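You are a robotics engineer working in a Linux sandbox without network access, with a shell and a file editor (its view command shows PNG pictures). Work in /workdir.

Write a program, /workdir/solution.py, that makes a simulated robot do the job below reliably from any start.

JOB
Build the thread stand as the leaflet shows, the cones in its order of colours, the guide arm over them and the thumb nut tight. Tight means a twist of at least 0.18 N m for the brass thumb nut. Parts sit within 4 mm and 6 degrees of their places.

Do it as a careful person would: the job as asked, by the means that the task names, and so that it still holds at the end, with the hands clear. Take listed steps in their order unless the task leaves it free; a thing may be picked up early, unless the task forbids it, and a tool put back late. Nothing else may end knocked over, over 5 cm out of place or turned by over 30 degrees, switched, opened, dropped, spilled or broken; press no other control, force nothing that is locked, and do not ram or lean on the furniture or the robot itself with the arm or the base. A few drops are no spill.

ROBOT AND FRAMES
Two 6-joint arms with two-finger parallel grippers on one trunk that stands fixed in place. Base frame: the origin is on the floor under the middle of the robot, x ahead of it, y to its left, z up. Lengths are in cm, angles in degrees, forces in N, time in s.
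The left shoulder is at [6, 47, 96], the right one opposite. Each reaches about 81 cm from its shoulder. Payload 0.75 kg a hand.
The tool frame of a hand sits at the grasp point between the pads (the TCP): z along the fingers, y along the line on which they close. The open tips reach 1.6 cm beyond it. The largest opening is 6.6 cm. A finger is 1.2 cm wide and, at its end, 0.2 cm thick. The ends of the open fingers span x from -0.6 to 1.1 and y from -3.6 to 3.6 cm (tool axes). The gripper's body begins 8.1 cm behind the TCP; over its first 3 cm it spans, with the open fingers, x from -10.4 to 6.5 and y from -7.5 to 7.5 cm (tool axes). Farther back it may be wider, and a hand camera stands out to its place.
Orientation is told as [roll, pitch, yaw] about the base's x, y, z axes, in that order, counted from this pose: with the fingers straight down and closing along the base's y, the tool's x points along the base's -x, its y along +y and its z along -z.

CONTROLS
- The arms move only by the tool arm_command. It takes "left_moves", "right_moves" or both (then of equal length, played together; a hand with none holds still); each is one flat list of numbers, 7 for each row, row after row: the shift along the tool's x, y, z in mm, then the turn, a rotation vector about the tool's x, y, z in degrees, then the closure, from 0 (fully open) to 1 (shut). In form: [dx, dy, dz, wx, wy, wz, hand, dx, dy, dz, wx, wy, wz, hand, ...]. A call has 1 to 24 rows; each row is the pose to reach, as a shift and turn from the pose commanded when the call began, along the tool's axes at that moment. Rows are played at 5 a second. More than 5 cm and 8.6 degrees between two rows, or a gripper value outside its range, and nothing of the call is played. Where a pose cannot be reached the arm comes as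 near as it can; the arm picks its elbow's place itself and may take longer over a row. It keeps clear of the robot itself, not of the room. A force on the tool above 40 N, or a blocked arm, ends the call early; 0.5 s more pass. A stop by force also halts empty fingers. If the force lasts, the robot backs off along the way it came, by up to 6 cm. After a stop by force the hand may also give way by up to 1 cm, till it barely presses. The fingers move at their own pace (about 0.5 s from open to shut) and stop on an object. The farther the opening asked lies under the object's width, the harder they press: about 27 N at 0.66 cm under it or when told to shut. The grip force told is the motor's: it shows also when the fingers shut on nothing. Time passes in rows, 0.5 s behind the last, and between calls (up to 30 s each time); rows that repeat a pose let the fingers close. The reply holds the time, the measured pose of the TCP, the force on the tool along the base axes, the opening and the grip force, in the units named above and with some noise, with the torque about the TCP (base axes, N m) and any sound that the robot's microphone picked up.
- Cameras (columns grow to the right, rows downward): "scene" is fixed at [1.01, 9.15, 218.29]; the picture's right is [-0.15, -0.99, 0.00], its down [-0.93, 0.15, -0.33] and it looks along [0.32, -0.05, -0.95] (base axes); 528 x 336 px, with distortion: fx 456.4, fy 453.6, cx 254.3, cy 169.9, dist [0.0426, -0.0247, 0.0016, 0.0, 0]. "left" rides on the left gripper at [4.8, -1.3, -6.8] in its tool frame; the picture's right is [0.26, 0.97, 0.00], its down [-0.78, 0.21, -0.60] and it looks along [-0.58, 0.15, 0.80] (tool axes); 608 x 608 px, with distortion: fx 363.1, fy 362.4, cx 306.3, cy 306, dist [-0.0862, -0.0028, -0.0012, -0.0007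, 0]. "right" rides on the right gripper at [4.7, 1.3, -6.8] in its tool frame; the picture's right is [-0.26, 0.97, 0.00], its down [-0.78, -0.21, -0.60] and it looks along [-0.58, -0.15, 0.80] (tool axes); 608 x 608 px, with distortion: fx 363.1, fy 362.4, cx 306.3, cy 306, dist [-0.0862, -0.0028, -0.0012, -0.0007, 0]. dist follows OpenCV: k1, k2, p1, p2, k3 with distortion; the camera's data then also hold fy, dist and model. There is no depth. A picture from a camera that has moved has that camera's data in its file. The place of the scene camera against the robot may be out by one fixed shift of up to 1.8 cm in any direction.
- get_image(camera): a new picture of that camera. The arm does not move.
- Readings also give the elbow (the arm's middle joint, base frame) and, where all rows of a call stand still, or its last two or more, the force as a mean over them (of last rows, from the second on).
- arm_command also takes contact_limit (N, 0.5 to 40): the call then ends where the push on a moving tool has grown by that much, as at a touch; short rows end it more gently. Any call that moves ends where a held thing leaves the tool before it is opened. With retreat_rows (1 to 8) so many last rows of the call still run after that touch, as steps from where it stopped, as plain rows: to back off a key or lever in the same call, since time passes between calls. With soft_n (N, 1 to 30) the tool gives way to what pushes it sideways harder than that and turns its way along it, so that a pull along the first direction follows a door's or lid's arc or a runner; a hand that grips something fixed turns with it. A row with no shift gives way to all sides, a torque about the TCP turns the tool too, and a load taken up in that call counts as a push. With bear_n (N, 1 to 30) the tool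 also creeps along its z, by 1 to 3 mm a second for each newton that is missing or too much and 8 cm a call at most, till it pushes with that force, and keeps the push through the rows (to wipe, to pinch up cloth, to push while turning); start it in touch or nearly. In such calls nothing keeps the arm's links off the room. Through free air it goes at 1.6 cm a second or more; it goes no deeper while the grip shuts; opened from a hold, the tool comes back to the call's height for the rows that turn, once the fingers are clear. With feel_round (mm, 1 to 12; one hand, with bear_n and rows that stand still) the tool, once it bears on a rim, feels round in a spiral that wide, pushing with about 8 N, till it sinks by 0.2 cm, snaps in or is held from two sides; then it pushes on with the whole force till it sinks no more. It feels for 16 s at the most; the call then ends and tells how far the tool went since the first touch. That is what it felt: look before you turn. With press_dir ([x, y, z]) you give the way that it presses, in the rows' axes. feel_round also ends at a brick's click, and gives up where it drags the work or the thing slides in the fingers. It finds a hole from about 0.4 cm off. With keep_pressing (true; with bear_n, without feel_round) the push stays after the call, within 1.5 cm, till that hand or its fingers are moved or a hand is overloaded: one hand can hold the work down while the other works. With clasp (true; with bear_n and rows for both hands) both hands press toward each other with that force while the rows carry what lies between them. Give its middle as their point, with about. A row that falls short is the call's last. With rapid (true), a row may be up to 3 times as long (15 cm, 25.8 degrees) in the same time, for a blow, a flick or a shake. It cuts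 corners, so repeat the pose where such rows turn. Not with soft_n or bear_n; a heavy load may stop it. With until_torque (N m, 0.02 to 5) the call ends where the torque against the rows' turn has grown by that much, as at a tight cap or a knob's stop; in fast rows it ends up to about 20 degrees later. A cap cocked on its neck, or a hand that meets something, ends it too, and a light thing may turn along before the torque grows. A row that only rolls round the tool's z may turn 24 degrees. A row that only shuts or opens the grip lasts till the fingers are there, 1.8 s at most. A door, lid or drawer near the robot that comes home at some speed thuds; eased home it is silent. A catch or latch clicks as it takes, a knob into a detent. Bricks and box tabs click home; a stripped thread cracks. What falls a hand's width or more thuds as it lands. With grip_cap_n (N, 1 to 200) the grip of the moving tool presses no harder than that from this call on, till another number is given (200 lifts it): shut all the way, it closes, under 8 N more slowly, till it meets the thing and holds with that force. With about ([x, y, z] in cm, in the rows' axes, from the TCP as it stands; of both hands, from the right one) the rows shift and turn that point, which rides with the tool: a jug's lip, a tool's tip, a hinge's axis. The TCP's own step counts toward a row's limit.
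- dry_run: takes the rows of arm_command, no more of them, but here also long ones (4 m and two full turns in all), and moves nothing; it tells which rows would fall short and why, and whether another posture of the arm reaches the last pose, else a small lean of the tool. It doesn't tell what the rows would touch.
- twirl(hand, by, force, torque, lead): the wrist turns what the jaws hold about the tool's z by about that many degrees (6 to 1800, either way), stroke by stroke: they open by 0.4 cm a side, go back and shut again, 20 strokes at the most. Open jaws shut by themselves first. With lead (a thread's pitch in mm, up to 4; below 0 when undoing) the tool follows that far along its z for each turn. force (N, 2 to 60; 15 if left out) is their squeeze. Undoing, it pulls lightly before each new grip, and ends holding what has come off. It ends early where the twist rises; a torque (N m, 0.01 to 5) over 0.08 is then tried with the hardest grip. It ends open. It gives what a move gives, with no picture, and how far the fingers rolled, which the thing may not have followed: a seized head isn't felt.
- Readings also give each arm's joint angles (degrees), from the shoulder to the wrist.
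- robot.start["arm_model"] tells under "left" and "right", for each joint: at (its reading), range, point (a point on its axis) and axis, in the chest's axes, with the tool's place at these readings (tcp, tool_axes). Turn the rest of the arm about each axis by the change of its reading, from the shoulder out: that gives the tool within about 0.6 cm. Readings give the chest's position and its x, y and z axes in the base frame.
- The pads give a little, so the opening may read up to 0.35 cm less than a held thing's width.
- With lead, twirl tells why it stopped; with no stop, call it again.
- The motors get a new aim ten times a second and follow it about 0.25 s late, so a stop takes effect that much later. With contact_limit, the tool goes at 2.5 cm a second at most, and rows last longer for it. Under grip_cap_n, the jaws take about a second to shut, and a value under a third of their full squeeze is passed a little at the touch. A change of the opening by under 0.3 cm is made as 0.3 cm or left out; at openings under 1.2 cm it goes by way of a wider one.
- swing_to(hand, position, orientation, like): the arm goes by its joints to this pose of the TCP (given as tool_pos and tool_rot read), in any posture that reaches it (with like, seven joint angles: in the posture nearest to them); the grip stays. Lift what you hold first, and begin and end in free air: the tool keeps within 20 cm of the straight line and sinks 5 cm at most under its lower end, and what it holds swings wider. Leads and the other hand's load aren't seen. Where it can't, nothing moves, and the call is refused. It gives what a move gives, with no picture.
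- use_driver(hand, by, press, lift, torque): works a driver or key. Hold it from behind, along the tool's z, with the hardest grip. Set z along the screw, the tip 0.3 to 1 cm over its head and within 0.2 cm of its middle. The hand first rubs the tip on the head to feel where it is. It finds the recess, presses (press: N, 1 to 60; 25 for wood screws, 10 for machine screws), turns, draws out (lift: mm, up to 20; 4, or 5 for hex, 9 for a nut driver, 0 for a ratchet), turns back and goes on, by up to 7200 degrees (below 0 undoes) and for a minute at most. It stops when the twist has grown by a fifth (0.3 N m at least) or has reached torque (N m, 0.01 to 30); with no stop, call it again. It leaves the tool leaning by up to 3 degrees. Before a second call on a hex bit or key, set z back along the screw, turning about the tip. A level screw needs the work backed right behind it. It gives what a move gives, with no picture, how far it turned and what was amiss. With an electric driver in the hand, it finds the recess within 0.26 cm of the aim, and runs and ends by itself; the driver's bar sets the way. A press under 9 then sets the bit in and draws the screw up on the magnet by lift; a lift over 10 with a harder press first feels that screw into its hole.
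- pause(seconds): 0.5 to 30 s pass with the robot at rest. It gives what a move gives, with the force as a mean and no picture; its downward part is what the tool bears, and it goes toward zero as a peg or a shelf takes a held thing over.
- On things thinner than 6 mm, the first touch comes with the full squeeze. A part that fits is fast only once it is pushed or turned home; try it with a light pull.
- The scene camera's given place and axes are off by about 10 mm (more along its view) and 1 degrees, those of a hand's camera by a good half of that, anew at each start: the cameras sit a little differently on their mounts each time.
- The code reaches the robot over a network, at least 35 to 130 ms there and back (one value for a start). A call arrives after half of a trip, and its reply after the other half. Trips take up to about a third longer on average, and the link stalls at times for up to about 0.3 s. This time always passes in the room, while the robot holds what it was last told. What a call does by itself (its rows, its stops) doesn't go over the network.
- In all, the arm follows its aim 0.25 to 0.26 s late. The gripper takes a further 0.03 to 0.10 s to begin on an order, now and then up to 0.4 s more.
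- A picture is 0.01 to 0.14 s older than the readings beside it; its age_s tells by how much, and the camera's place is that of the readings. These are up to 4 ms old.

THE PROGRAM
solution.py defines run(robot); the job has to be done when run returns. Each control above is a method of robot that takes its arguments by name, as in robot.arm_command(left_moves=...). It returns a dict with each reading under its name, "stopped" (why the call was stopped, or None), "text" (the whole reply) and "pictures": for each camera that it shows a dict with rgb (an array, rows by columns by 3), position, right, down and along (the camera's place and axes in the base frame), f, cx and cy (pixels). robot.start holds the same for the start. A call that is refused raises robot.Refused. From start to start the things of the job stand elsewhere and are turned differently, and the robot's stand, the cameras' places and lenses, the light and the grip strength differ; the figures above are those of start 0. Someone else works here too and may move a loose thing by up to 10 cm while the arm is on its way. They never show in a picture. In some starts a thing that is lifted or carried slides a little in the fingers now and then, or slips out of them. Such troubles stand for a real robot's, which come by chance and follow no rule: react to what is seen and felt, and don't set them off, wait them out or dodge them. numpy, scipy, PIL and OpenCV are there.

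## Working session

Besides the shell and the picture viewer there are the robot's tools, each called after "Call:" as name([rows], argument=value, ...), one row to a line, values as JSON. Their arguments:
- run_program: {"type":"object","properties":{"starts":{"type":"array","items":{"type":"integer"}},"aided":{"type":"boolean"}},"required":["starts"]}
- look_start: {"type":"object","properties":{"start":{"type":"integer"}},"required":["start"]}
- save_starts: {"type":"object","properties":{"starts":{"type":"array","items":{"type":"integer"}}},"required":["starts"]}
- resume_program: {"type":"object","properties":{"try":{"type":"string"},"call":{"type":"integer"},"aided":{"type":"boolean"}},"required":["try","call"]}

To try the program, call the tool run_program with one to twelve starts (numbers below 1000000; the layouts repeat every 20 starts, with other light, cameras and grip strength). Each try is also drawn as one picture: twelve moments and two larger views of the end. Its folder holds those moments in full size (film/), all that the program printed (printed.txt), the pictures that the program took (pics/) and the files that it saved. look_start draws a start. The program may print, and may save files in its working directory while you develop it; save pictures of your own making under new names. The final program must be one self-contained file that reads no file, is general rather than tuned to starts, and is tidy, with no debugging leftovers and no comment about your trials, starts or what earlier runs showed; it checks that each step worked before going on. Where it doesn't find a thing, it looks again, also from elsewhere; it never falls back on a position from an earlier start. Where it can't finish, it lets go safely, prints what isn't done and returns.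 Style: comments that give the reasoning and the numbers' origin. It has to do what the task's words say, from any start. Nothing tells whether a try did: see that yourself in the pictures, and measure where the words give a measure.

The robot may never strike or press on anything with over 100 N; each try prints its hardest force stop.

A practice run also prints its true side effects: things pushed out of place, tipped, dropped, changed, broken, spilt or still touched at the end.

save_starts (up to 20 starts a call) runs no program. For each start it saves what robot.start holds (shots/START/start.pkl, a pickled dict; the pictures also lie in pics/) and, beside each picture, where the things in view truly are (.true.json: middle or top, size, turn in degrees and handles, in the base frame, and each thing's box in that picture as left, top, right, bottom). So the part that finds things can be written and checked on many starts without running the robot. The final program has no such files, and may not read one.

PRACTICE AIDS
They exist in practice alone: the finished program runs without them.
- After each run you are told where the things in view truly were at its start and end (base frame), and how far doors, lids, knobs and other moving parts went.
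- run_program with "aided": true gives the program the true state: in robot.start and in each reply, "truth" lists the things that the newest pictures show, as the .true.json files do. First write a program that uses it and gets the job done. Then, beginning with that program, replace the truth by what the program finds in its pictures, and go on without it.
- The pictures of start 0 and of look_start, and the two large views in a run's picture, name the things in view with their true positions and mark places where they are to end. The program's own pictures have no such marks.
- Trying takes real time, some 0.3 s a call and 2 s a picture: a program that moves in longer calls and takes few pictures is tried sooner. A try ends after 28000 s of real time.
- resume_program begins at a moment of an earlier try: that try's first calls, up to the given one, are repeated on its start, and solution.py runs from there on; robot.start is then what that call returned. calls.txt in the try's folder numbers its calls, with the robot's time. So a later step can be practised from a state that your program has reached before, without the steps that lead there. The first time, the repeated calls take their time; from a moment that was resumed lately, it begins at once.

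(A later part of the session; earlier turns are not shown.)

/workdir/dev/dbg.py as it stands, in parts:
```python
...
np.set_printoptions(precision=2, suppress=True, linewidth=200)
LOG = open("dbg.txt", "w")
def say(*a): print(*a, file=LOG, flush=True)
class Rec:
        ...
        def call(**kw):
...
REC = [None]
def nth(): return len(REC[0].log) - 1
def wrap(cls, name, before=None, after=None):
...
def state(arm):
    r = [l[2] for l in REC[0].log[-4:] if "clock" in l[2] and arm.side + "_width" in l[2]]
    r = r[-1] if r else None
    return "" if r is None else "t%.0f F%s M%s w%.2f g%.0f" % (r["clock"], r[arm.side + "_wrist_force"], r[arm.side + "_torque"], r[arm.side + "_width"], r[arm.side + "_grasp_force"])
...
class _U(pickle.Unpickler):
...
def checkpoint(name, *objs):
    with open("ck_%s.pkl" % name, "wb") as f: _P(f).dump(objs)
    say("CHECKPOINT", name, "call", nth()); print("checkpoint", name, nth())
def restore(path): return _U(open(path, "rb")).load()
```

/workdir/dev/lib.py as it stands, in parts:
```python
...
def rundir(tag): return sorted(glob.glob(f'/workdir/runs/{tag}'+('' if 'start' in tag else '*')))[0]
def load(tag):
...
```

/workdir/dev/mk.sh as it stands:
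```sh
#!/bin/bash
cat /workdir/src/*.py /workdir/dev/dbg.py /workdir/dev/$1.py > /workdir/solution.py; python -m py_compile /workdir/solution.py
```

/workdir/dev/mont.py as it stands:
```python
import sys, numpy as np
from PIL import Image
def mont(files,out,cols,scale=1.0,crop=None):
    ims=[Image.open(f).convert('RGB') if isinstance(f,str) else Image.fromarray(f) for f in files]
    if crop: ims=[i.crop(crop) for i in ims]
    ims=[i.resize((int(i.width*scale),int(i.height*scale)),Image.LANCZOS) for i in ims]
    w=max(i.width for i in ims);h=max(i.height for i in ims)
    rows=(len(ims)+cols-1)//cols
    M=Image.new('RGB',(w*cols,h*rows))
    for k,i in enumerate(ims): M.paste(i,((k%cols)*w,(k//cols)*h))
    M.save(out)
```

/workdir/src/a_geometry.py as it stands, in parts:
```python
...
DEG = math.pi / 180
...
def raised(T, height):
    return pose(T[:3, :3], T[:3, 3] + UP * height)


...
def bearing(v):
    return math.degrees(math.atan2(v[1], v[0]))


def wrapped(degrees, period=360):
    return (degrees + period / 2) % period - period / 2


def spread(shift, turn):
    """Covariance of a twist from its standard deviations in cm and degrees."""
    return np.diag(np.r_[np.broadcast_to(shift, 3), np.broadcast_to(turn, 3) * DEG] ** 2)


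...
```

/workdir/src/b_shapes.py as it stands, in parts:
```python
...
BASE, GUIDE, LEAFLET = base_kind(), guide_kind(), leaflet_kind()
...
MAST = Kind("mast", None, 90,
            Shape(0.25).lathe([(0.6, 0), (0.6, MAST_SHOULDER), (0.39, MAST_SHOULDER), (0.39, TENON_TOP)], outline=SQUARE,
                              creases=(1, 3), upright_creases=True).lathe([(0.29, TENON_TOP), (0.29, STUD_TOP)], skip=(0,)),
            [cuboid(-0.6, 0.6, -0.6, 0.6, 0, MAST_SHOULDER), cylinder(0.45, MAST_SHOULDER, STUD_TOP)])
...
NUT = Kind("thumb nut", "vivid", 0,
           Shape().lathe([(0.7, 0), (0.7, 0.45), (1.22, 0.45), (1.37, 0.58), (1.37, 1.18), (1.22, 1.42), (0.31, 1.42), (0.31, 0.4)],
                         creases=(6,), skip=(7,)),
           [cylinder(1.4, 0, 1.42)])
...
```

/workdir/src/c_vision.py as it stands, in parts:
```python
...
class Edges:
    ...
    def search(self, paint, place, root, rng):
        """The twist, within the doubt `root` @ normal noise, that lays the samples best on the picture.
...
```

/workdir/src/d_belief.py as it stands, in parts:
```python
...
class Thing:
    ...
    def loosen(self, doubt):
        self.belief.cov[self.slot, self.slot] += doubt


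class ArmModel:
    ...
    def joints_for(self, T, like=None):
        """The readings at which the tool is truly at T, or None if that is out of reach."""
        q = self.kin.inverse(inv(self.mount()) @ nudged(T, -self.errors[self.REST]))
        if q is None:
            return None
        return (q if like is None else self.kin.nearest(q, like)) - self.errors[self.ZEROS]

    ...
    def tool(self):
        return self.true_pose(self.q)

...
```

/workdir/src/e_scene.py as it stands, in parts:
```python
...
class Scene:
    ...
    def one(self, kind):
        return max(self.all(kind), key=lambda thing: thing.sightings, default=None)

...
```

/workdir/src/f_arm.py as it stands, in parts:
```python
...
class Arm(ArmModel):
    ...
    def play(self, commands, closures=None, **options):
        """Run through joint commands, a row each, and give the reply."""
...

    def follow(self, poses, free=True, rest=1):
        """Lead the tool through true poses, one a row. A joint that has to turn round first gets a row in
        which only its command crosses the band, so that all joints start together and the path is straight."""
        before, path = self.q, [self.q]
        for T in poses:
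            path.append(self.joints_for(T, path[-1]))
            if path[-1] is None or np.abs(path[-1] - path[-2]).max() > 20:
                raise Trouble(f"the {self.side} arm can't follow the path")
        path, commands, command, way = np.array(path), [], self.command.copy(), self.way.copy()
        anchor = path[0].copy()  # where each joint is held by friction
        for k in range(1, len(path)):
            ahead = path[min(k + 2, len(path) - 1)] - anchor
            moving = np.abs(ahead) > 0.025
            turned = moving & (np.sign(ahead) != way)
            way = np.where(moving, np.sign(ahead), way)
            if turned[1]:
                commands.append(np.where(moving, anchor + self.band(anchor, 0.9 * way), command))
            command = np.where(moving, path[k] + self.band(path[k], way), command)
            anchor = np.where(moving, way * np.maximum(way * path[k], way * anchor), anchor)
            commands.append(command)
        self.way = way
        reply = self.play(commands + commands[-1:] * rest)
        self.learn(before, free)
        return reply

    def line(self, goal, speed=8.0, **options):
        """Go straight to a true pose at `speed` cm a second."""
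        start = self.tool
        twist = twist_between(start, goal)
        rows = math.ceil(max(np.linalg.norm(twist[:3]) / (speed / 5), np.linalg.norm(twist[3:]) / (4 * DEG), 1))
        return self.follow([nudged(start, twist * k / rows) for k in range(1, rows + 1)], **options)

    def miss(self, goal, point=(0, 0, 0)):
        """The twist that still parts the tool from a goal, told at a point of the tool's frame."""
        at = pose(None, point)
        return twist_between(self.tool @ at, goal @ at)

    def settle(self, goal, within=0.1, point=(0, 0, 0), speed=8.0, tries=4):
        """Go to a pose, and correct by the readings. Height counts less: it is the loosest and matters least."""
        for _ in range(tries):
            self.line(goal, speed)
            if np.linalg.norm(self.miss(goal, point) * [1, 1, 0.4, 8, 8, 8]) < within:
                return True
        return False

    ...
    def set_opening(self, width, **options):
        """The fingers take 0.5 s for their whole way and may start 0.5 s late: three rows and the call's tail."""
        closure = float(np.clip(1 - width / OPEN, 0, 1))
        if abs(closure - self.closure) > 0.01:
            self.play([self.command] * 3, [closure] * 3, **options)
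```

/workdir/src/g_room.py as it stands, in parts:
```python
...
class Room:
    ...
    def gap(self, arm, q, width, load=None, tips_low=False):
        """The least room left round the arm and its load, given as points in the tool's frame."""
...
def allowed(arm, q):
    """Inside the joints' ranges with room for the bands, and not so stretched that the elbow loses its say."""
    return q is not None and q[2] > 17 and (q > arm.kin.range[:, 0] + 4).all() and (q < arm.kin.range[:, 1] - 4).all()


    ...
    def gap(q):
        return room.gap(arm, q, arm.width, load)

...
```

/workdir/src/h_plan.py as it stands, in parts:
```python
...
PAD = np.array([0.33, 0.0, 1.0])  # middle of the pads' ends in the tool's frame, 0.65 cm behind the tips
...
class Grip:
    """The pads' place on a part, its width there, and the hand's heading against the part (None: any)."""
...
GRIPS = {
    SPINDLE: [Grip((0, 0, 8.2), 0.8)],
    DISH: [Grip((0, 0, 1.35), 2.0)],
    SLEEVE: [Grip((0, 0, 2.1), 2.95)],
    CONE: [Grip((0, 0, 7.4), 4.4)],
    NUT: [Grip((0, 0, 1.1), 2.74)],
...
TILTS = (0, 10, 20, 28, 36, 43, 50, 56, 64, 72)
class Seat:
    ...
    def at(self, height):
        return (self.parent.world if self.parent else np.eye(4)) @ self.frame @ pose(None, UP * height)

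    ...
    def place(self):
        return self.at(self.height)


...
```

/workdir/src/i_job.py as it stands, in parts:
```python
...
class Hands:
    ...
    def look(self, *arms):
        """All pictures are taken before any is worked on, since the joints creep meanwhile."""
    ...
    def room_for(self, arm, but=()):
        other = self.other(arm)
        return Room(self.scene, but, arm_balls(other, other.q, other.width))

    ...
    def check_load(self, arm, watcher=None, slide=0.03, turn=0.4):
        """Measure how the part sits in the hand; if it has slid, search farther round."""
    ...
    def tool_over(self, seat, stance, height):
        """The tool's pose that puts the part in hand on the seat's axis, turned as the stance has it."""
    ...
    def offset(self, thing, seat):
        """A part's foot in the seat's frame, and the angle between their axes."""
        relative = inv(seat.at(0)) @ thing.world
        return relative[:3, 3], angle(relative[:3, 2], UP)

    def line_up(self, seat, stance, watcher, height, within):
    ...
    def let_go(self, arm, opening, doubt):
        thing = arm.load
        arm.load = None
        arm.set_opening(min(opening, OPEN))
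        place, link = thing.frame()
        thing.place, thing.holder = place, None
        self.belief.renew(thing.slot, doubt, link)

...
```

View /workdir/v/a.png

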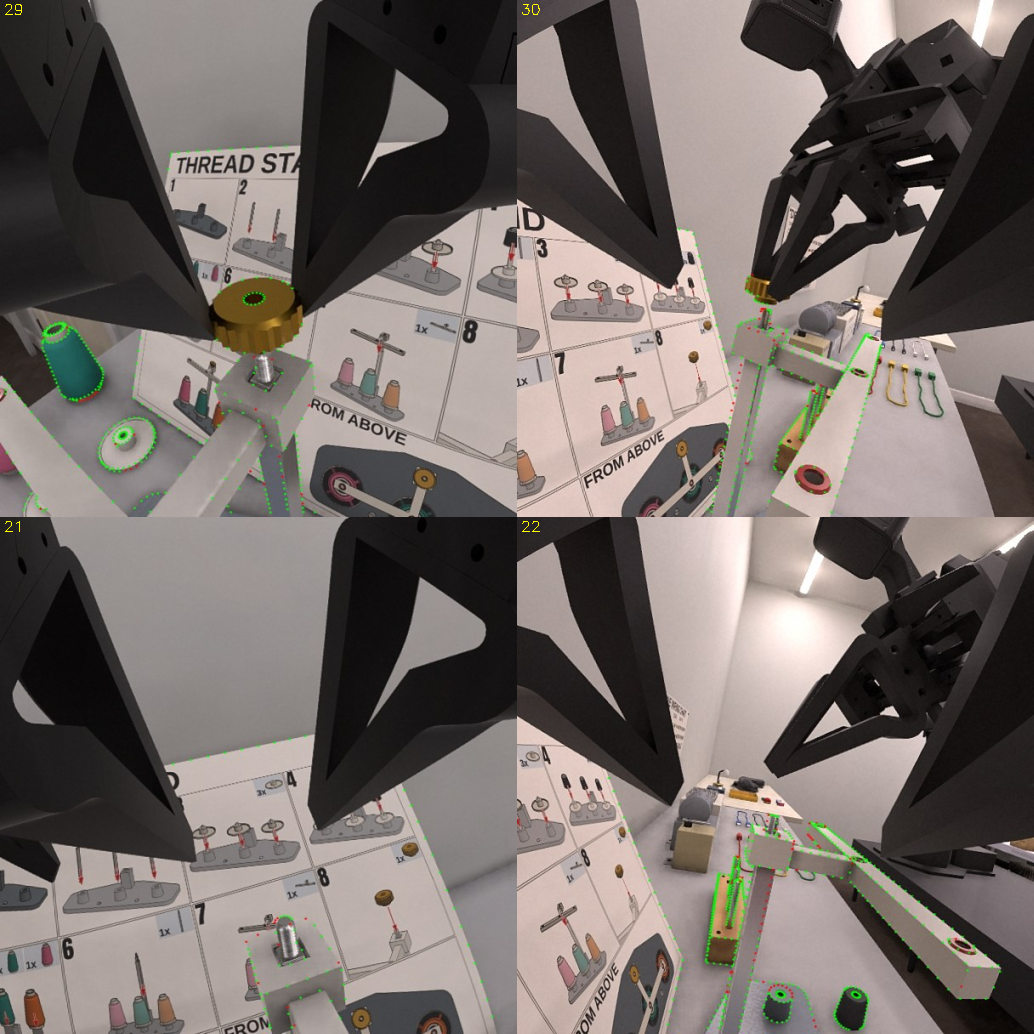

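```bash
cd /workdir/dev; cat > m4.py <<'E'
def arc_range(arm, room, place, tilt):
    grip = GRIPS[NUT][0]; mid = bearing(place[:3, 3] - arm.kin.shoulder); ends = []
    for s in (1, -1):
        h = None
        for d in range(0, 121, 4):
            q = arm.joints_for(grip.tool(place, mid + s * d, tilt))
            if not allowed(arm, q) or q[2] < 22 or abs(q[4]) < 12 or room.gap(arm, q, 4.2, tips_low=True) < 0.5: break
            h = mid + s * d
        ends.append(h)
    return ends
def truth_nut(job):
    r = job.robot.get_image(camera="left")
    return [(t["name"][-3:], t["centre"], t["yaw"]) for t in r["truth"] if t["name"] in ("brass thumb nut", "square mast", "thread guide arm")]
def main(robot):
    job, seat, b, watcher = restore("/workdir/runs/010_start9/ck_nut.pkl"); sc = job.scene; mast = sc.one(MAST); nut = sc.one(NUT); guide = sc.one(GUIDE)
    job.call("pause", seconds=0.5); arm = b.arm; grip = b.grip
    room = job.room_for(arm, [nut, mast, guide])
    for tilt in TILTS: say("range", tilt, arc_range(arm, room, seat.at(seat.entry), tilt))
    h0, h1 = arc_range(arm, room, seat.at(seat.entry), b.tilt)
    def over(h, z):
        b.heading = h; return job.tool_over(seat, b, z)
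    def hs(a, c): return np.linspace(a, c, math.ceil(abs(a - c) / 6) + 1)[1:]
    arm.follow([over(h, seat.entry + 0.8) for h in hs(b.heading, h0)]); b.heading = h0
    job.line_up(seat, b, watcher, seat.entry + 0.45, 0.08)
    say(truth_nut(job))
    arm.line(over(h0, seat.entry - 0.9), speed=2, free=False); job.check_load(arm, watcher, 0.1, 1); job.offset(nut, seat); say(truth_nut(job))
    r = arm.follow([over(h, seat.entry - 0.9) for h in hs(h0, h1)], free=False); say(state(arm)); job.check_load(arm, watcher, 0.1, 1); job.offset(nut, seat); say(truth_nut(job))
    job.let_go(arm, 4.2, spread(0.1, [1, 1, 0])); nut.seat = seat
    job.look(arm, watcher); job.offset(nut, seat); say(truth_nut(job))
    job.call("pause", seconds=0.5); checkpoint("n1", job, seat, b, watcher)
E
./mk.sh m4
```

```text
(no output)
```

Call:
resume_program(try="010_start9", call=83, aided=true)

```text
start 9: the program ran to its end; ended at 100 s after 1 calls; force stops 0; side effects: stand mast is still touched; picture: runs/011_start9/film.png
truly, at the start (base frame, cm): spindle middle [50.0, -20.0, 79.3], turned -90.0 degrees; cone dish middle [32.4, 20.4, 74.8], turned -57.0 degrees; tapered sleeve middle [36.9, 10.9, 75.6], turned 67.0 degrees; overlock cone middle [42.1, 30.5, 79.0], turned -79.0 degrees; spindle middle [50.0, -24.5, 79.3], turned -90.0 degrees; cone dish middle [42.2, 21.3, 74.8], turned -19.0 degrees; tapered sleeve middle [32.1, -2.9, 75.6], turned -77.0 degrees; overlock cone middle [52.7, 32.5, 79.0], turned 60.0 degrees; spindle middle [50.0, -29.0, 79.3], turned -90.0 degrees; cone dish middle [50.9, 20.5, 74.8], turned -90.0 degrees; tapered sleeve middle [36.0, -10.1, 75.6], turned 17.0 degrees; overlock cone middle [30.5, 31.8, 79.0],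 turned -91.0 degrees; square mast middle [50.0, -34.5, 85.6], turned -90.0 degrees; thread guide arm middle [38.2, -25.5, 74.9], turned 84.0 degrees; brass thumb nut middle [29.6, 8.5, 74.7], turned -142.0 degrees; thread stand leaflet middle [64.7, 4.0, 87.3], turned -90.0 degrees
truly, at the end (base frame, cm): spindle middle [50.0, -20.0, 79.3], turned -90.0 degrees; cone dish middle [32.4, 20.4, 74.8], turned -57.0 degrees; tapered sleeve middle [36.9, 10.9, 75.6], turned 67.0 degrees; overlock cone middle [42.1, 30.5, 79.0], turned -79.0 degrees; spindle middle [50.0, -24.5, 79.3], turned -90.0 degrees; cone dish middle [42.2, 21.3, 74.8], turned -19.0 degrees; tapered sleeve middle [32.1, -2.9, 75.6], turned -77.0 degrees; overlock cone middle [52.7, 32.5, 79.0], turned 60.0 degrees; spindle middle [50.0, -29.0, 79.3], turned -90.0 degrees; cone dish middle [50.9, 20.5, 74.8], turned -90.0 degrees; tapered sleeve middle [36.0, -10.1, 75.6], turned 17.0 degrees; overlock cone middle [30.5, 31.8, 79.0], turned -91.0 degrees; square mast middle [50.4, 0.2, 90.9], turned 2.0 degrees; thread guide arm middle [38.2, -25.5, 74.9], turned 84.0 degrees; brass thumb nut middle [29.6, 8.5, 74.7], turned -142.0 degrees; thread stand leaflet middle [64.7, 4.0, 87.3], turned -90.0 degrees
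truly, parts that move: light switch rocker turns from -7 (shut) to 7 (open) degrees: 7 at the start, 7 to 7 on the way, 7 at the end
CRASH Trouble("the right arm can't follow the path") follow:1054 < main:1757 < run:1714
```

```bash
cd /workdir; cut -c1-200 runs/011_start9/dbg.txt | grep -v '^    o[0-9]* [lr] $' | head -150; head -3 runs/011_start9/calls.txt
```

```text
range 0 [None, None]
range 10 [None, None]
range 20 [None, None]
range 28 [74.9478566515761, 18.947856651576096]
range 36 [90.9478566515761, 2.947856651576096]
range 43 [98.9478566515761, -5.052143348423904]
range 50 [102.9478566515761, -5.052143348423904]
range 56 [106.9478566515761, -1.052143348423904]
range 64 [None, None]
range 72 [None, None]
CRASH Trouble("the right arm can't follow the path") follow:1054 < main:1757 < run:1714
END calls 1 pics 0 cpu 1
1 1.8 s arm_command
2 3.0 s arm_command
3 4.8 s swing_to
```

```bash
cd /workdir; tail -1 runs/010_start9/calls.txt; python - <<'E'
p='dev/dbg.py'; s=open(p).read()
s=s.replace('def nth(): return len(REC[0].log) - 1','BASE_CALL = [0]\ndef nth(): return len(REC[0].log) - 1 + BASE_CALL[0]')
s=s.replace('def restore(path): return _U(open(path, "rb")).load()','def restore(path, call): BASE_CALL[0] = call; return _U(open(path, "rb")).load()')
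open(p,'w').write(s)
E
cd dev; sed -i 's/ck_nut.pkl")/ck_nut.pkl", 185)/' m4.py; ./mk.sh m4
```

```text
184 207.7 s pause
```

Call:
resume_program(try="010_start9", call=185, aided=true)

```text
refused: call: 1 to 184 in that try
```

```bash
cd /workdir; cut -c1-200 runs/012_start9/dbg.txt | grep -v '^    o[0-9]* [lr] $' | grep -v ^range | head -150
```

```text
cut: runs/012_start9/dbg.txt: No such file or directory
```

```bash
cd /workdir; sed -i 's/def nth(): return len(REC\[0\].log) - 1 + BASE_CALL\[0\]/def nth(): return sum("refused" not in l[2] for l in REC[0].log) - 1 + BASE_CALL[0]/' dev/dbg.py; cd dev; sed -i 's/185/184/' m4.py; ./mk.sh m4
```

```text
(no output)
```

Call:
resume_program(try="010_start9", call=184, aided=true)

```text
start 9: the program ran to its end; ended at 209 s after 1 calls; force stops 0; side effects: stand nut is still touched; picture: runs/012_start9/film.png
truly, at the start (base frame, cm): spindle middle [50.0, -20.0, 79.3], turned -90.0 degrees; cone dish middle [32.4, 20.4, 74.8], turned -57.0 degrees; tapered sleeve middle [36.9, 10.9, 75.6], turned 67.0 degrees; overlock cone middle [42.1, 30.5, 79.0], turned -79.0 degrees; spindle middle [50.0, -24.5, 79.3], turned -90.0 degrees; cone dish middle [42.2, 21.3, 74.8], turned -19.0 degrees; tapered sleeve middle [32.1, -2.9, 75.6], turned -77.0 degrees; overlock cone middle [52.7, 32.5, 79.0], turned 60.0 degrees; spindle middle [50.0, -29.0, 79.3], turned -90.0 degrees; cone dish middle [50.9, 20.5, 74.8], turned -90.0 degrees; tapered sleeve middle [36.0, -10.1, 75.6], turned 17.0 degrees; overlock cone middle [30.5, 31.8, 79.0], turned -91.0 degrees; square mast middle [50.0, -34.5, 85.6], turned -90.0 degrees; thread guide arm middle [38.2, -25.5, 74.9], turned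 84.0 degrees; brass thumb nut middle [29.6, 8.5, 74.7], turned -142.0 degrees; thread stand leaflet middle [64.7, 4.0, 87.3], turned -90.0 degrees
truly, at the end (base frame, cm): cone dish middle [32.4, 20.4, 74.8], turned -57.0 degrees; tapered sleeve middle [36.9, 10.9, 75.6], turned 67.0 degrees; overlock cone middle [42.1, 30.5, 79.0], turned -79.0 degrees; cone dish middle [42.2, 21.3, 74.8], turned -19.0 degrees; tapered sleeve middle [32.1, -2.9, 75.6], turned -77.0 degrees; overlock cone middle [52.7, 32.5, 79.0], turned 60.0 degrees; cone dish middle [50.9, 20.5, 74.8], turned -90.0 degrees; tapered sleeve middle [36.0, -10.1, 75.6], turned 17.0 degrees; overlock cone middle [30.5, 31.8, 79.0], turned -91.0 degrees; square mast middle [50.4, -0.1, 86.0], turned 0.0 degrees; thread guide arm middle [47.5, -0.1, 94.8], turned -90.0 degrees; brass thumb nut middle [50.7, 0.2, 98.6], turned -157.0 degrees; thread stand leaflet middle [64.7, 4.0, 87.3], turned -90.0 degrees
CRASH Trouble("the right arm can't follow the path") follow:1054 < main:1758 < run:1715
```

```bash
cd /workdir; d=$(ls -d runs/* | tail -1); echo $d; cut -c1-200 $d/dbg.txt | grep -v '^    o[0-9]* [lr] $' | grep -v ^range | head -150
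```

```text
runs/012_start9
CRASH Trouble("the right arm can't follow the path") follow:1054 < main:1758 < run:1715
END calls 185 pics 0 cpu 1
```

```bash
cd /workdir/dev; sed -i 's/h0, h1 = arc_range(arm, room, seat.at(seat.entry), b.tilt)/h0, h1 = arc_range(arm, room, seat.at(seat.entry + 1), b.tilt); say(h0, h1, b.heading, arm.q)/' m4.py; ./mk.sh m4; cat > dr.py <<'E'
# offline dry start of a resumed main, up to the first motion
from lib import *
exec(open('dbg.py').read().replace('open("dbg.txt", "w")','sys.stdout'))
class Fake: pass
REC[0]=Fake(); REC[0].log=[]
job, seat, b, watcher = restore("/workdir/runs/010_start9/ck_nut.pkl", 184)
arm=b.arm; print(arm.q,b.heading)
for h in range(10,90,6):
    b.heading=h; print(h,arm.joints_for(job.tool_over(seat,b,seat.entry+.8)))
E
python dr.py
```

```text
[47.08 46.04 34.9  -1.79 71.52  4.16] 46.95618156601672
10 None
16 None
22 [ 51.06  53.47  20.37 -14.91  82.21  31.91]
28 [ 50.15  49.74  27.62 -12.09  77.37  26.01]
34 [49.2  47.78 31.36 -9.01 74.53 19.36]
40 [48.2  46.68 33.43 -5.71 72.84 12.32]
46 [47.18 46.23 34.27 -2.29 72.14  5.07]
52 [46.16 46.38 33.99  1.16 72.37 -2.22]
58 [45.15 47.14 32.56  4.53 73.55 -9.38]
64 [ 44.17  48.63  29.73   7.74  75.77 -16.26]
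70 [ 43.24  51.25  24.7   10.7   79.38 -22.63]
76 None
82 None
88 None
```

Call:
resume_program(try="010_start9", call=184, aided=true)

```text
start 9: the program ran to its end; ended at 235 s after 33 calls; force stops 0; side effects: none; picture: runs/013_start9/film.png
truly, at the start (base frame, cm): spindle middle [50.0, -20.0, 79.3], turned -90.0 degrees; cone dish middle [32.4, 20.4, 74.8], turned -57.0 degrees; tapered sleeve middle [36.9, 10.9, 75.6], turned 67.0 degrees; overlock cone middle [42.1, 30.5, 79.0], turned -79.0 degrees; spindle middle [50.0, -24.5, 79.3], turned -90.0 degrees; cone dish middle [42.2, 21.3, 74.8], turned -19.0 degrees; tapered sleeve middle [32.1, -2.9, 75.6], turned -77.0 degrees; overlock cone middle [52.7, 32.5, 79.0], turned 60.0 degrees; spindle middle [50.0, -29.0, 79.3], turned -90.0 degrees; cone dish middle [50.9, 20.5, 74.8], turned -90.0 degrees; tapered sleeve middle [36.0, -10.1, 75.6], turned 17.0 degrees; overlock cone middle [30.5, 31.8, 79.0], turned -91.0 degrees; square mast middle [50.0, -34.5, 85.6], turned -90.0 degrees; thread guide arm middle [38.2, -25.5, 74.9], turned 84.0 degrees; brass thumb nut middle [29.6, 8.5, 74.7], turned -142.0 degrees; thread stand leaflet middle [64.7, 4.0, 87.3], turned -90.0 degrees
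truly, at the end (base frame, cm): spindle middle [50.0, -20.0, 79.3], turned -90.0 degrees; cone dish middle [32.4, 20.4, 74.8], turned -57.0 degrees; tapered sleeve middle [36.9, 10.9, 75.6], turned 67.0 degrees; overlock cone middle [42.1, 30.5, 79.0], turned -79.0 degrees; spindle middle [50.0, -24.5, 79.3], turned -90.0 degrees; cone dish middle [42.2, 21.3, 74.8], turned -19.0 degrees; tapered sleeve middle [32.1, -2.9, 75.6], turned -77.0 degrees; overlock cone middle [52.7, 32.5, 79.0], turned 60.0 degrees; spindle middle [50.0, -29.0, 79.3], turned -90.0 degrees; cone dish middle [50.9, 20.5, 74.8], turned -90.0 degrees; tapered sleeve middle [36.0, -10.1, 75.6], turned 17.0 degrees; overlock cone middle [30.5, 31.8, 79.0], turned -91.0 degrees; square mast middle [50.5, 0.0, 86.0], turned -2.0 degrees; thread guide arm middle [47.7, 0.1, 94.8], turned -92.0 degrees; brass thumb nut middle [50.5, 0.0, 97.1], turned -179.0 degrees; thread stand leaflet middle [64.7, 4.0, 87.3], turned -90.0 degrees
checkpoint n1 217
```

```bash
cd /workdir; d=$(ls -d runs/* | tail -1); echo $d; cut -c1-200 $d/dbg.txt | grep -v '^    o[0-9]* [lr] $' | grep -v ^range | head -150
```

```text
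runs/013_start9
70.94915245620987 22.949152456209866 46.95618156601672 [47.09 46.29 34.11 -1.92 71.92  4.25]
   #187 line r z25.5 miss [0.06 0.01 0.21] [ 0.13 -0.23 -0.05] t212 F[13.8, 14.0, 1.7] M[-0.1, 0.21, 0.01] w2.66 g32
   #188 line r z25.5 miss [-0.07 -0.03 -0.14] [-0.31  0.35  0.05] t213 F[14.8, 13.4, 3.6] M[-0.09, 0.22, 0.04] w2.66 g32
   #189 line r z25.5 miss [-0.06 -0.04 -0.21] [-0.23  0.29 -0.09] t214 F[2.1, 1.8, 2.3] M[-0.22, 0.1, 0.02] w2.66 g32
    o1 r -thum10 0.11/0.03/2/0.5
    o2 l +thum10 0.57/0.59/1/2.2
    o3 r +thum10 0.71/0.97/13/1.0
    o4 l +thum10 0.66/0.90/2/1.8
   held [0.14 0.02 0.93] pitch 28.2 roll -0.1 sd [0.04 0.03 0.05]
   offset [ 0.22  0.29 22.77] lean 0.5 yaw -0.0 entry 21.95 height 20.80
   #194 line r z25.3 miss [ 0.01 -0.02  0.3 ] [ 0.41 -0.18  0.07] t218 F[14.0, 15.1, 2.3] M[-0.19, 0.11, 0.03] w2.66 g32
   #195 line r z25.3 miss [ 0.01 -0.02  0.28] [ 0.4  -0.16  0.08] t219 F[13.5, 13.7, 1.4] M[-0.21, 0.1, 0.03] w2.66 g32
   #196 line r z25.3 miss [ 0.   -0.01  0.25] [ 0.35 -0.14  0.08] t220 F[12.6, 12.5, 2.3] M[-0.15, 0.12, 0.01] w2.66 g32
    o5 r +thum10 0.69/0.93/2/0.7
    o6 l +thum10 0.61/0.82/1/1.0
   held [0.13 0.02 0.93] pitch 28.2 roll 0.2 sd [0.03 0.03 0.04]
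   offset [ 0.08  0.07 22.12] lean 0.4 yaw -0.0 entry 21.95 height 20.80
   #199 line r z25.3 miss [ 0.11 -0.04  0.16] [ 0.24 -0.23 -0.31] t222 F[1.3, 1.9, -4.1] M[0.12, -0.14, -0.06] w2.66 g32
   #200 line r z25.3 miss [ 0.07 -0.01  0.11] [ 0.16 -0.21 -0.29] t223 F[7.8, 6.8, -0.4] M[-0.05, -0.05, -0.01] w2.66 g32
   #201 line r z25.3 miss [0.06 0.01 0.11] [ 0.16 -0.2  -0.28] t224 F[12.2, 11.8, 1.5] M[-0.13, 0.01, 0.0] w2.66 g32
    o7 r +thum10 0.71/0.94/2/0.8
    o8 l +thum10 0.65/0.90/1/0.9
   held [0.13 0.02 0.93] pitch 28.2 roll 0.1 sd [0.03 0.03 0.04]
   offset [ 0.01  0.05 22.26] lean 0.3 yaw 0.0 entry 21.95 height 20.80
[('ast', [50.4, -0.1, 86.0], 0.0), ('arm', [47.5, -0.1, 94.8], -90.0), ('nut', [50.4, 0.0, 97.9], -132.0)]
   #205 line r z23.9 miss [ 0.02 -0.04 -0.44] [-0.23 -0.11  0.08] t226 F[12.5, 12.9, 4.3] M[-0.23, 0.2, -0.02] w2.66 g32
    o9 r +thum10 0.70/0.95/5/0.9
    o10 l +thum10 0.63/0.80/2/1.6 +guid16 0.56/0.55/1/4.6
   held [0.14 0.02 0.92] pitch 28.7 roll 0.1 sd [0.04 0.03 0.05]
   offset [ 0.01  0.08 21.45] lean 0.2 yaw 0.0 entry 21.95 height 20.80
[('ast', [50.5, 0.0, 86.0], 0.0), ('arm', [47.6, 0.1, 94.8], -90.0), ('nut', [50.4, 0.1, 97.1], -132.0)]
t230 F[-10.7, -12.4, -0.9] M[0.15, -0.14, 0.11] w2.64 g32
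    o11 r +thum10 0.70/0.99/5/1.1
    o12 l -guid16 0.32/0.10/1/1.6 -spin17 0.29/0.00/1/0.2
   held [0.17 0.03 0.85] pitch 29.8 roll 0.1 sd [0.04 0.03 0.07]
   offset [-0.    0.   21.49] lean 0.4 yaw 0.0 entry 21.95 height 20.80
[('ast', [50.5, 0.0, 86.0], -2.0), ('arm', [47.8, 0.2, 94.8], -92.0), ('nut', [50.5, 0.0, 97.1], -179.0)]
   #213 open r 4.2 t232 F[-0.6, -2.1, 1.5] M[-0.03, -0.06, 0.02] w4.16 g0
    o14 l -guid16 0.34/0.11/1/1.3 -spin17 0.37/0.00/1/0.2
   offset [-0.06 -0.02 21.5 ] lean 0.8 yaw -0.0 entry 21.95 height 20.80
[('ast', [50.5, 0.0, 86.0], -2.0), ('arm', [47.7, 0.1, 94.8], -92.0), ('nut', [50.5, 0.0, 97.1], -179.0)]
CHECKPOINT n1 call 217
END calls 217 pics 14 cpu 7
```

```bash
cd /workdir/dev; python - <<'E'
s=open('m4.py').read(); s=s[:s.index('def main')]
open('nutlib.py','w').write(s)
open('m5.py','w').write(s+'''
def hs(a, c, step=7.5): return np.linspace(a, c, math.ceil(abs(a - c) / step) + 1)[1:]
def main(robot):
    job, seat, b, watcher = restore("/workdir/runs/013_start9/ck_n1.pkl", 217); sc = job.scene; mast = sc.one(MAST); nut = sc.one(NUT); guide = sc.one(GUIDE)
    job.call("pause", seconds=0.5); arm = b.arm; grip = Grip((0, 0, 1.2), 2.74); tilt = 43
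    room = job.room_for(arm, [nut, mast, guide])
    h0, h1 = arc_range(arm, room, seat.at(seat.entry), tilt); h0 -= 8; h1 += 4; say(h0, h1)
    def at(h, t=tilt, dz=0): return raised(grip.tool(nut.place, h, t), dz)
    arm.line(at(b.heading))
    h = b.heading
    for k in range(34):
        arm.follow([at(x) for x in hs(h, h0)])
        nut.loosen(spread([0.1, 0.1, 0.05], [0.3, 0.3, 0])); job.look(arm)
        arm.settle(at(h0), 0.15, PAD, tries=2); arm.set_opening(0)
        t0 = truth_nut(job)
        r = arm.follow([at(x, dz=-0.1 * (h0 - x) / 360) for x in hs(h0, h1)], free=False); m = arm.miss(at(h1), PAD); s = state(arm); h = h1
        t1 = truth_nut(job); say("STROKE", k, s, m[:3], m[3:] / DEG, t1, "turned", wrapped(t1[-1][2] - t0[-1][2]), "z %.2f" % (nut.place[2, 3] - mast.place[2, 3]))
        arm.set_opening(4.2)
        job.call("pause", seconds=0.5); checkpoint("s%d" % k, job, seat, b, watcher)
        if abs(wrapped(t1[-1][2] - t0[-1][2])) < 20: break
''')
E
sed -i 's/; print("checkpoint", name, nth())//' dbg.py; ./mk.sh m5
```

```text
(no output)
```

Call:
resume_program(try="013_start9", call=217, aided=true)

```text
start 9: the program ran to its end; ended at 581 s after 234 calls; force stops 0; side effects: none; picture: runs/014_start9/film.png
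truly, at the start (base frame, cm): spindle middle [50.0, -20.0, 79.3], turned -90.0 degrees; cone dish middle [32.4, 20.4, 74.8], turned -57.0 degrees; tapered sleeve middle [36.9, 10.9, 75.6], turned 67.0 degrees; overlock cone middle [42.1, 30.5, 79.0], turned -79.0 degrees; spindle middle [50.0, -24.5, 79.3], turned -90.0 degrees; cone dish middle [42.2, 21.3, 74.8], turned -19.0 degrees; tapered sleeve middle [32.1, -2.9, 75.6], turned -77.0 degrees; overlock cone middle [52.7, 32.5, 79.0], turned 60.0 degrees; spindle middle [50.0, -29.0, 79.3], turned -90.0 degrees; cone dish middle [50.9, 20.5, 74.8], turned -90.0 degrees; tapered sleeve middle [36.0, -10.1, 75.6], turned 17.0 degrees; overlock cone middle [30.5, 31.8, 79.0], turned -91.0 degrees; square mast middle [50.0, -34.5, 85.6], turned -90.0 degrees; thread guide arm middle [38.2, -25.5, 74.9], turned 84.0 degrees; brass thumb nut middle [29.6, 8.5, 74.7], turned -142.0 degrees; thread stand leaflet middle [64.7, 4.0, 87.3], turned -90.0 degrees
truly, at the end (base frame, cm): spindle middle [50.0, -20.0, 79.3], turned -90.0 degrees; cone dish middle [32.4, 20.4, 74.8], turned -57.0 degrees; tapered sleeve middle [36.9, 10.9, 75.6], turned 67.0 degrees; overlock cone middle [42.1, 30.5, 79.0], turned -79.0 degrees; spindle middle [50.0, -24.5, 79.3], turned -90.0 degrees; cone dish middle [42.2, 21.3, 74.8], turned -19.0 degrees; tapered sleeve middle [32.1, -2.9, 75.6], turned -77.0 degrees; overlock cone middle [52.7, 32.5, 79.0], turned 60.0 degrees; spindle middle [50.0, -29.0, 79.3], turned -90.0 degrees; cone dish middle [50.9, 20.5, 74.8], turned -90.0 degrees; tapered sleeve middle [36.0, -10.1, 75.6], turned 17.0 degrees; overlock cone middle [30.5, 31.8, 79.0], turned -91.0 degrees; square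 mast middle [50.4, 0.0, 86.0], turned 0.0 degrees; thread guide arm middle [47.6, 0.0, 94.9], turned -90.0 degrees; brass thumb nut middle [50.3, 0.0, 96.5], turned -159.0 degrees; thread stand leaflet middle [64.7, 4.0, 87.3], turned -90.0 degrees
```

```bash
cd /workdir; d=$(ls -d runs/* | tail -1); echo $d; grep 'STROKE\|SOUND\|STOP\|CRASH\|TROUB' $d/dbg.txt | cut -c1-270
```

```text
runs/014_start9
STROKE 0 t248 F[-8.3, -12.2, -3.5] M[0.28, -0.04, 0.19] w2.68 g33 [ 0.06 -0.03  0.09] [-0.25 -0.1  -0.  ] [('ast', [50.5, 0.0, 86.0], -2.0), ('arm', [47.7, 0.1, 94.8], -92.0), ('nut', [50.5, 0.0, 97.1], 90.0)] turned -92.0 z 21.48
STROKE 1 t261 F[-7.9, -13.0, -2.5] M[0.37, -0.04, 0.2] w2.68 g33 [ 0.11 -0.04  0.  ] [-0.3  -0.11  0.21] [('ast', [50.4, 0.0, 86.0], -2.0), ('arm', [47.6, 0.0, 94.8], -92.0), ('nut', [50.4, -0.1, 97.0], -2.0)] turned -92.0 z 21.47
STROKE 2 t274 F[-7.7, -12.6, 0.1] M[0.41, -0.01, 0.14] w2.68 g32 [ 0.08 -0.13  0.04] [-0.11 -0.07  0.11] [('ast', [50.5, 0.0, 86.0], -2.0), ('arm', [47.7, 0.1, 94.8], -92.0), ('nut', [50.4, 0.0, 97.0], -94.0)] turned -93.0 z 21.46
STROKE 3 t288 F[-7.4, -13.1, -2.7] M[0.22, -0.13, 0.08] w2.68 g33 [ 0.04 -0.04  0.  ] [-0.27  0.04  0.25] [('ast', [50.5, 0.0, 86.0], -2.0), ('arm', [47.7, 0.1, 94.8], -92.0), ('nut', [50.5, 0.0, 97.0], 174.0)] turned -92.0 z 21.45
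STROKE 4 t302 F[-8.0, -14.2, -2.3] M[0.32, -0.04, 0.18] w2.66 g33 [ 0.07 -0.11  0.07] [-0.17 -0.26  0.13] [('ast', [50.5, 0.0, 86.0], -2.0), ('arm', [47.8, 0.2, 94.8], -92.0), ('nut', [50.5, 0.0, 97.0], 81.0)] turned -93.0 z 21.44
STROKE 5 t315 F[-7.2, -13.7, -3.2] M[0.31, -0.05, 0.17] w2.64 g33 [ 0.12 -0.04 -0.1 ] [-0.48 -0.19  0.06] [('ast', [50.5, 0.0, 86.0], -2.0), ('arm', [47.7, 0.1, 94.8], -92.0), ('nut', [50.4, 0.0, 96.9], -11.0)] turned -92.0 z 21.42
STROKE 6 t328 F[-7.5, -13.2, -2.6] M[0.38, -0.08, 0.16] w2.64 g33 [ 0.14 -0.07 -0.09] [-0.24 -0.12  0.39] [('ast', [50.4, 0.0, 86.0], -2.0), ('arm', [47.6, 0.1, 94.8], -92.0), ('nut', [50.4, 0.0, 96.9], -104.0)] turned -93.0 z 21.41
STROKE 7 t342 F[-7.7, -12.0, -3.3] M[0.42, -0.1, 0.22] w2.62 g33 [ 0.23 -0.03 -0.1 ] [-0.42 -0.07  0.41] [('ast', [50.4, 0.0, 86.0], -1.0), ('arm', [47.6, 0.0, 94.8], -91.0), ('nut', [50.3, -0.1, 96.9], 164.0)] turned -92.0 z 21.40
STROKE 8 t356 F[-6.9, -12.8, -3.8] M[0.41, -0.09, 0.19] w2.62 g33 [ 0.11 -0.05  0.05] [-0.39  0.02  0.09] [('ast', [50.4, 0.0, 86.0], -1.0), ('arm', [47.6, 0.0, 94.8], -91.0), ('nut', [50.3, 0.0, 96.9], 72.0)] turned -92.0 z 21.37
STROKE 9 t370 F[-7.2, -13.9, -3.1] M[0.26, 0.04, 0.19] w2.64 g33 [ 0.07 -0.06 -0.02] [-0.33 -0.25  0.09] [('ast', [50.4, 0.0, 86.0], -1.0), ('arm', [47.5, 0.0, 94.8], -91.0), ('nut', [50.3, 0.0, 96.8], -19.0)] turned -91.0 z 21.26
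STROKE 10 t384 F[-8.5, -12.9, -2.5] M[0.44, -0.03, 0.21] w2.64 g33 [ 0.1  -0.11  0.  ] [-0.31 -0.21  0.16] [('ast', [50.4, 0.0, 86.0], 0.0), ('arm', [47.5, 0.1, 94.8], -90.0), ('nut', [50.2, 0.0, 96.8], -110.0)] turned -91.0 z 21.22
STROKE 11 t398 F[-8.1, -13.4, 0.4] M[0.37, -0.09, 0.17] w2.64 g33 [ 0.15 -0.02 -0.06] [-0.21  0.02  0.24] [('ast', [50.4, 0.0, 86.0], 0.0), ('arm', [47.5, 0.0, 94.8], -90.0), ('nut', [50.2, 0.0, 96.8], 159.0)] turned -91.0 z 21.20
STROKE 12 t412 F[-8.2, -12.9, -2.4] M[0.21, -0.13, 0.11] w2.64 g33 [ 0.03 -0.01 -0.  ] [-0.35  0.01  0.13] [('ast', [50.4, 0.0, 86.0], -1.0), ('arm', [47.6, 0.0, 94.8], -91.0), ('nut', [50.3, 0.0, 96.8], 68.0)] turned -91.0 z 21.17
STROKE 13 t426 F[-7.5, -12.6, -2.2] M[0.35, -0.02, 0.17] w2.64 g33 [ 0.15 -0.1   0.05] [ 0.02 -0.32  0.17] [('ast', [50.4, 0.0, 86.0], -1.0), ('arm', [47.5, 0.1, 94.8], -91.0), ('nut', [50.3, 0.0, 96.7], -21.0)] turned -90.0 z 21.15
STROKE 14 t439 F[-8.3, -13.2, -1.4] M[0.32, -0.03, 0.18] w2.64 g33 [ 0.04 -0.05 -0.01] [-0.29 -0.06  0.06] [('ast', [50.4, 0.0, 86.0], -2.0), ('arm', [47.6, 0.1, 94.8], -92.0), ('nut', [50.4, 0.0, 96.7], -111.0)] turned -90.0 z 21.13
STROKE 15 t452 F[-6.9, -13.0, -1.5] M[0.16, -0.09, 0.14] w2.64 g33 [-0.02 -0.02  0.03] [-0.15 -0.19  0.13] [('ast', [50.5, 0.0, 86.0], -3.0), ('arm', [47.7, 0.1, 94.8], -93.0), ('nut', [50.5, 0.0, 96.7], 158.0)] turned -91.0 z 21.11
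STROKE 16 t466 F[-8.4, -14.2, 0.9] M[0.22, 0.0, 0.17] w2.64 g33 [ 0.05 -0.09  0.05] [-0.11 -0.19  0.1 ] [('ast', [50.5, 0.0, 86.0], -2.0), ('arm', [47.8, 0.1, 94.8], -92.0), ('nut', [50.5, 0.0, 96.6], 68.0)] turned -91.0 z 21.08
STROKE 17 t479 F[-8.0, -13.0, -0.5] M[0.26, -0.01, 0.15] w2.64 g33 [ 0.04 -0.09  0.1 ] [-0.13 -0.26 -0.16] [('ast', [50.5, 0.0, 86.0], -2.0), ('arm', [47.8, 0.1, 94.8], -92.0), ('nut', [50.5, 0.0, 96.6], -22.0)] turned -90.0 z 21.06
STROKE 18 t493 F[-8.9, -13.7, 0.1] M[0.17, -0.1, 0.16] w2.64 g32 [ 0.02 -0.04  0.02] [-0.14 -0.27 -0.05] [('ast', [50.5, 0.0, 86.0], -3.0), ('arm', [47.8, 0.1, 94.8], -93.0), ('nut', [50.5, 0.0, 96.6], -113.0)] turned -91.0 z 21.04
STROKE 19 t507 F[-8.6, -14.1, -2.1] M[0.18, -0.09, 0.2] w2.64 g34 [-0.01 -0.02 -0.05] [-0.24 -0.16  0.04] [('ast', [50.5, 0.0, 86.0], -3.0), ('arm', [47.8, 0.1, 94.8], -93.0), ('nut', [50.5, 0.0, 96.6], 157.0)] turned -90.0 z 21.02
STROKE 20 t521 F[-7.5, -14.2, -0.6] M[-0.04, -0.06, 0.19] w2.64 g33 [-0.28  0.07 -0.23] [-0.04  0.43 -0.5 ] [('ast', [50.5, 0.0, 86.0], -2.0), ('arm', [47.7, 0.0, 94.8], -92.0), ('nut', [50.5, -0.1, 96.5], 68.0)] turned -91.0 z 20.99
STROKE 21 t536 F[-8.7, -13.4, -0.1] M[0.24, 0.05, 0.2] w2.64 g33 [ 0.01 -0.03 -0.03] [-0.32  0.09 -0.08] [('ast', [50.5, 0.0, 86.0], -3.0), ('arm', [47.8, 0.1, 94.9], -93.0), ('nut', [50.5, 0.0, 96.5], -22.0)] turned -90.0 z 20.98
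STROKE 22 t551 F[-8.8, -15.3, -0.8] M[0.19, -0.11, 0.17] w2.64 g33 [-0.15 -0.11 -0.03] [-0.05 -0.13 -0.32] [('ast', [50.5, 0.0, 86.0], -2.0), ('arm', [47.8, 0.2, 94.9], -93.0), ('nut', [50.6, 0.1, 96.5], -111.0)] turned -90.0 z 20.97
STROKE 23 t564 F[-8.1, -14.2, -0.4] M[0.17, -0.08, 0.63] w2.64 g33 [ 0.01 -0.1   0.01] [ 0.83  0.1  -1.07] [('ast', [50.5, 0.0, 86.0], -4.0), ('arm', [47.8, 0.2, 94.9], -95.0), ('nut', [50.5, 0.0, 96.5], -162.0)] turned -52.0 z 20.95
STROKE 24 t579 F[-7.9, -14.2, 0.4] M[0.14, -0.05, 0.6] w2.64 g33 [ 0.02 -0.09  0.04] [ 0.61 -0.   -1.27] [('ast', [50.5, 0.0, 86.0], -4.0), ('arm', [47.8, 0.2, 94.9], -95.0), ('nut', [50.5, 0.0, 96.5], -163.0)] turned -6.0 z 20.94
```

```bash
cd /workdir/dev; grep 'CHECKPOINT s1[6-9]' ../runs/014_start9/dbg.txt; python - <<'E'
from lib import *
log=pickle.load(open(rundir('014')+'/log.pkl','rb'))
print(set(k for l in log for k in l[2])); print(log[-3][2]['text'][:900])
for d in sorted(glob.glob('/workdir/runs/*/log.pkl')):
    try: L=pickle.load(open(d,'rb'))
    except Exception as e: continue
    g=[max(l[2].get('left_grasp_force',0),l[2].get('right_grasp_force',0)) for l in L if isinstance(l,tuple) and isinstance(l[2],dict)]
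    if g and max(g)>5: print(d,max(g))
E
python - <<'E'
s=open('/workdir/dev/m5.py').read()
s=s.replace('013_start9/ck_n1.pkl", 217','014_start9/ck_s18.pkl", CALL').replace('arm.line(at(b.heading))\n    h = b.heading','h = h1')
s=s.replace('''        r = arm.follow([at(x, dz=-0.1 * (h0 - x) / 360) for x in hs(h0, h1)], free=False); m''','''        try: r = arm.follow([at(x, dz=-0.1 * (h0 - x) / 360) for x in hs(h0, h1, 5)], free=False, until_torque=0.25)
        except Trouble: say(REC[0].log[-1][2]["text"][:300])
        m''').replace('h = h1\n        t1','h = bearing(arm.tool[:3, 2])\n        t1').replace('if abs(wrapped(t1[-1][2] - t0[-1][2])) < 20: break','if k > 6: break')
import re
c=re.search(r'CHECKPOINT s18 call (\d+)',open('/workdir/runs/014_start9/dbg.txt').read()).group(1)
open('/workdir/dev/m6.py','w').write(s.replace('CALL',c))
p='/workdir/src/f_arm.py'; s=open(p).read()
s=s.replace('def follow(self, poses, free=True, rest=1):','def follow(self, poses, free=True, rest=1, **options):').replace('reply = self.play(commands + commands[-1:] * rest)','reply = self.play(commands + commands[-1:] * rest, **options)')
open(p,'w').write(s)
E
./mk.sh m6
```

```text
CHECKPOINT s16 call 375
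CHECKPOINT s17 call 384
CHECKPOINT s18 call 393
CHECKPOINT s19 call 402
{'chest position', 'right_elbow', 'arm_model', 'right_torque', 'stopped', 'left_grasp_force', "right joints allow a turn about the tool's z of", 'right_width', 'left_joint angles', 'chest axes', 'right_wrist_force', 'text', 'left_tool_pos', 'right_tool_pos', 'left_elbow', 'left_tool_rot', 'left_wrist_force', 'right_joint angles', 'left_mean force', 'left_width', 'right_grasp_force', 'taken', 'truth', 'right_mean force', 'left_torque', 'pictures', 'right_tool_rot', 'clock'}
taken
/workdir/runs/004_start0/log.pkl 21.6
/workdir/runs/004_start7/log.pkl 22.5
/workdir/runs/004_start9/log.pkl 25.9
/workdir/runs/007_start9/log.pkl 33.7
/workdir/runs/008_start9/log.pkl 33.6
/workdir/runs/009_start9/log.pkl 33.3
/workdir/runs/010_start9/log.pkl 33.6
/workdir/runs/011_start9/log.pkl 33.2
/workdir/runs/012_start9/log.pkl 32.2
/workdir/runs/013_start9/log.pkl 32.5
/workdir/runs/014_start9/log.pkl 33.6
```

Call:
resume_program(try="014_start9", call=393, aided=true)

```text
start 9: the program ran to its end; ended at 615 s after 73 calls; force stops 0; side effects: none; picture: runs/015_start9/film.png
truly, at the start (base frame, cm): spindle middle [50.0, -20.0, 79.3], turned -90.0 degrees; cone dish middle [32.4, 20.4, 74.8], turned -57.0 degrees; tapered sleeve middle [36.9, 10.9, 75.6], turned 67.0 degrees; overlock cone middle [42.1, 30.5, 79.0], turned -79.0 degrees; spindle middle [50.0, -24.5, 79.3], turned -90.0 degrees; cone dish middle [42.2, 21.3, 74.8], turned -19.0 degrees; tapered sleeve middle [32.1, -2.9, 75.6], turned -77.0 degrees; overlock cone middle [52.7, 32.5, 79.0], turned 60.0 degrees; spindle middle [50.0, -29.0, 79.3], turned -90.0 degrees; cone dish middle [50.9, 20.5, 74.8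], turned -90.0 degrees; tapered sleeve middle [36.0, -10.1, 75.6], turned 17.0 degrees; overlock cone middle [30.5, 31.8, 79.0], turned -91.0 degrees; square mast middle [50.0, -34.5, 85.6], turned -90.0 degrees; thread guide arm middle [38.2, -25.5, 74.9], turned 84.0 degrees; brass thumb nut middle [29.6, 8.5, 74.7], turned -142.0 degrees; thread stand leaflet middle [64.7, 4.0, 87.3], turned -90.0 degrees
truly, at the end (base frame, cm): spindle middle [50.0, -20.0, 79.3], turned -90.0 degrees; cone dish middle [32.4, 20.4, 74.8], turned -57.0 degrees; tapered sleeve middle [36.9, 10.9, 75.6], turned 67.0 degrees; overlock cone middle [42.1, 30.5, 79.0], turned -79.0 degrees; spindle middle [50.0, -24.5, 79.3], turned -90.0 degrees; cone dish middle [42.2, 21.3, 74.8], turned -19.0 degrees; tapered sleeve middle [32.1, -2.9, 75.6], turned -77.0 degrees; overlock cone middle [52.7, 32.5, 79.0], turned 60.0 degrees; spindle middle [50.0, -29.0, 79.3], turned -90.0 degrees; cone dish middle [50.9, 20.5, 74.8], turned -90.0 degrees; tapered sleeve middle [36.0, -10.1, 75.6], turned 17.0 degrees; overlock cone middle [30.5, 31.8, 79.0], turned -91.0 degrees; square mast middle [50.4, 0.0, 86.0], turned 1.0 degrees; thread guide arm middle [47.6, 0.0, 94.9], turned -90.0 degrees; brass thumb nut middle [50.3, 0.0, 96.5], turned -159.0 degrees; thread stand leaflet middle [64.7, 4.0, 87.3], turned -90.0 degrees
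```

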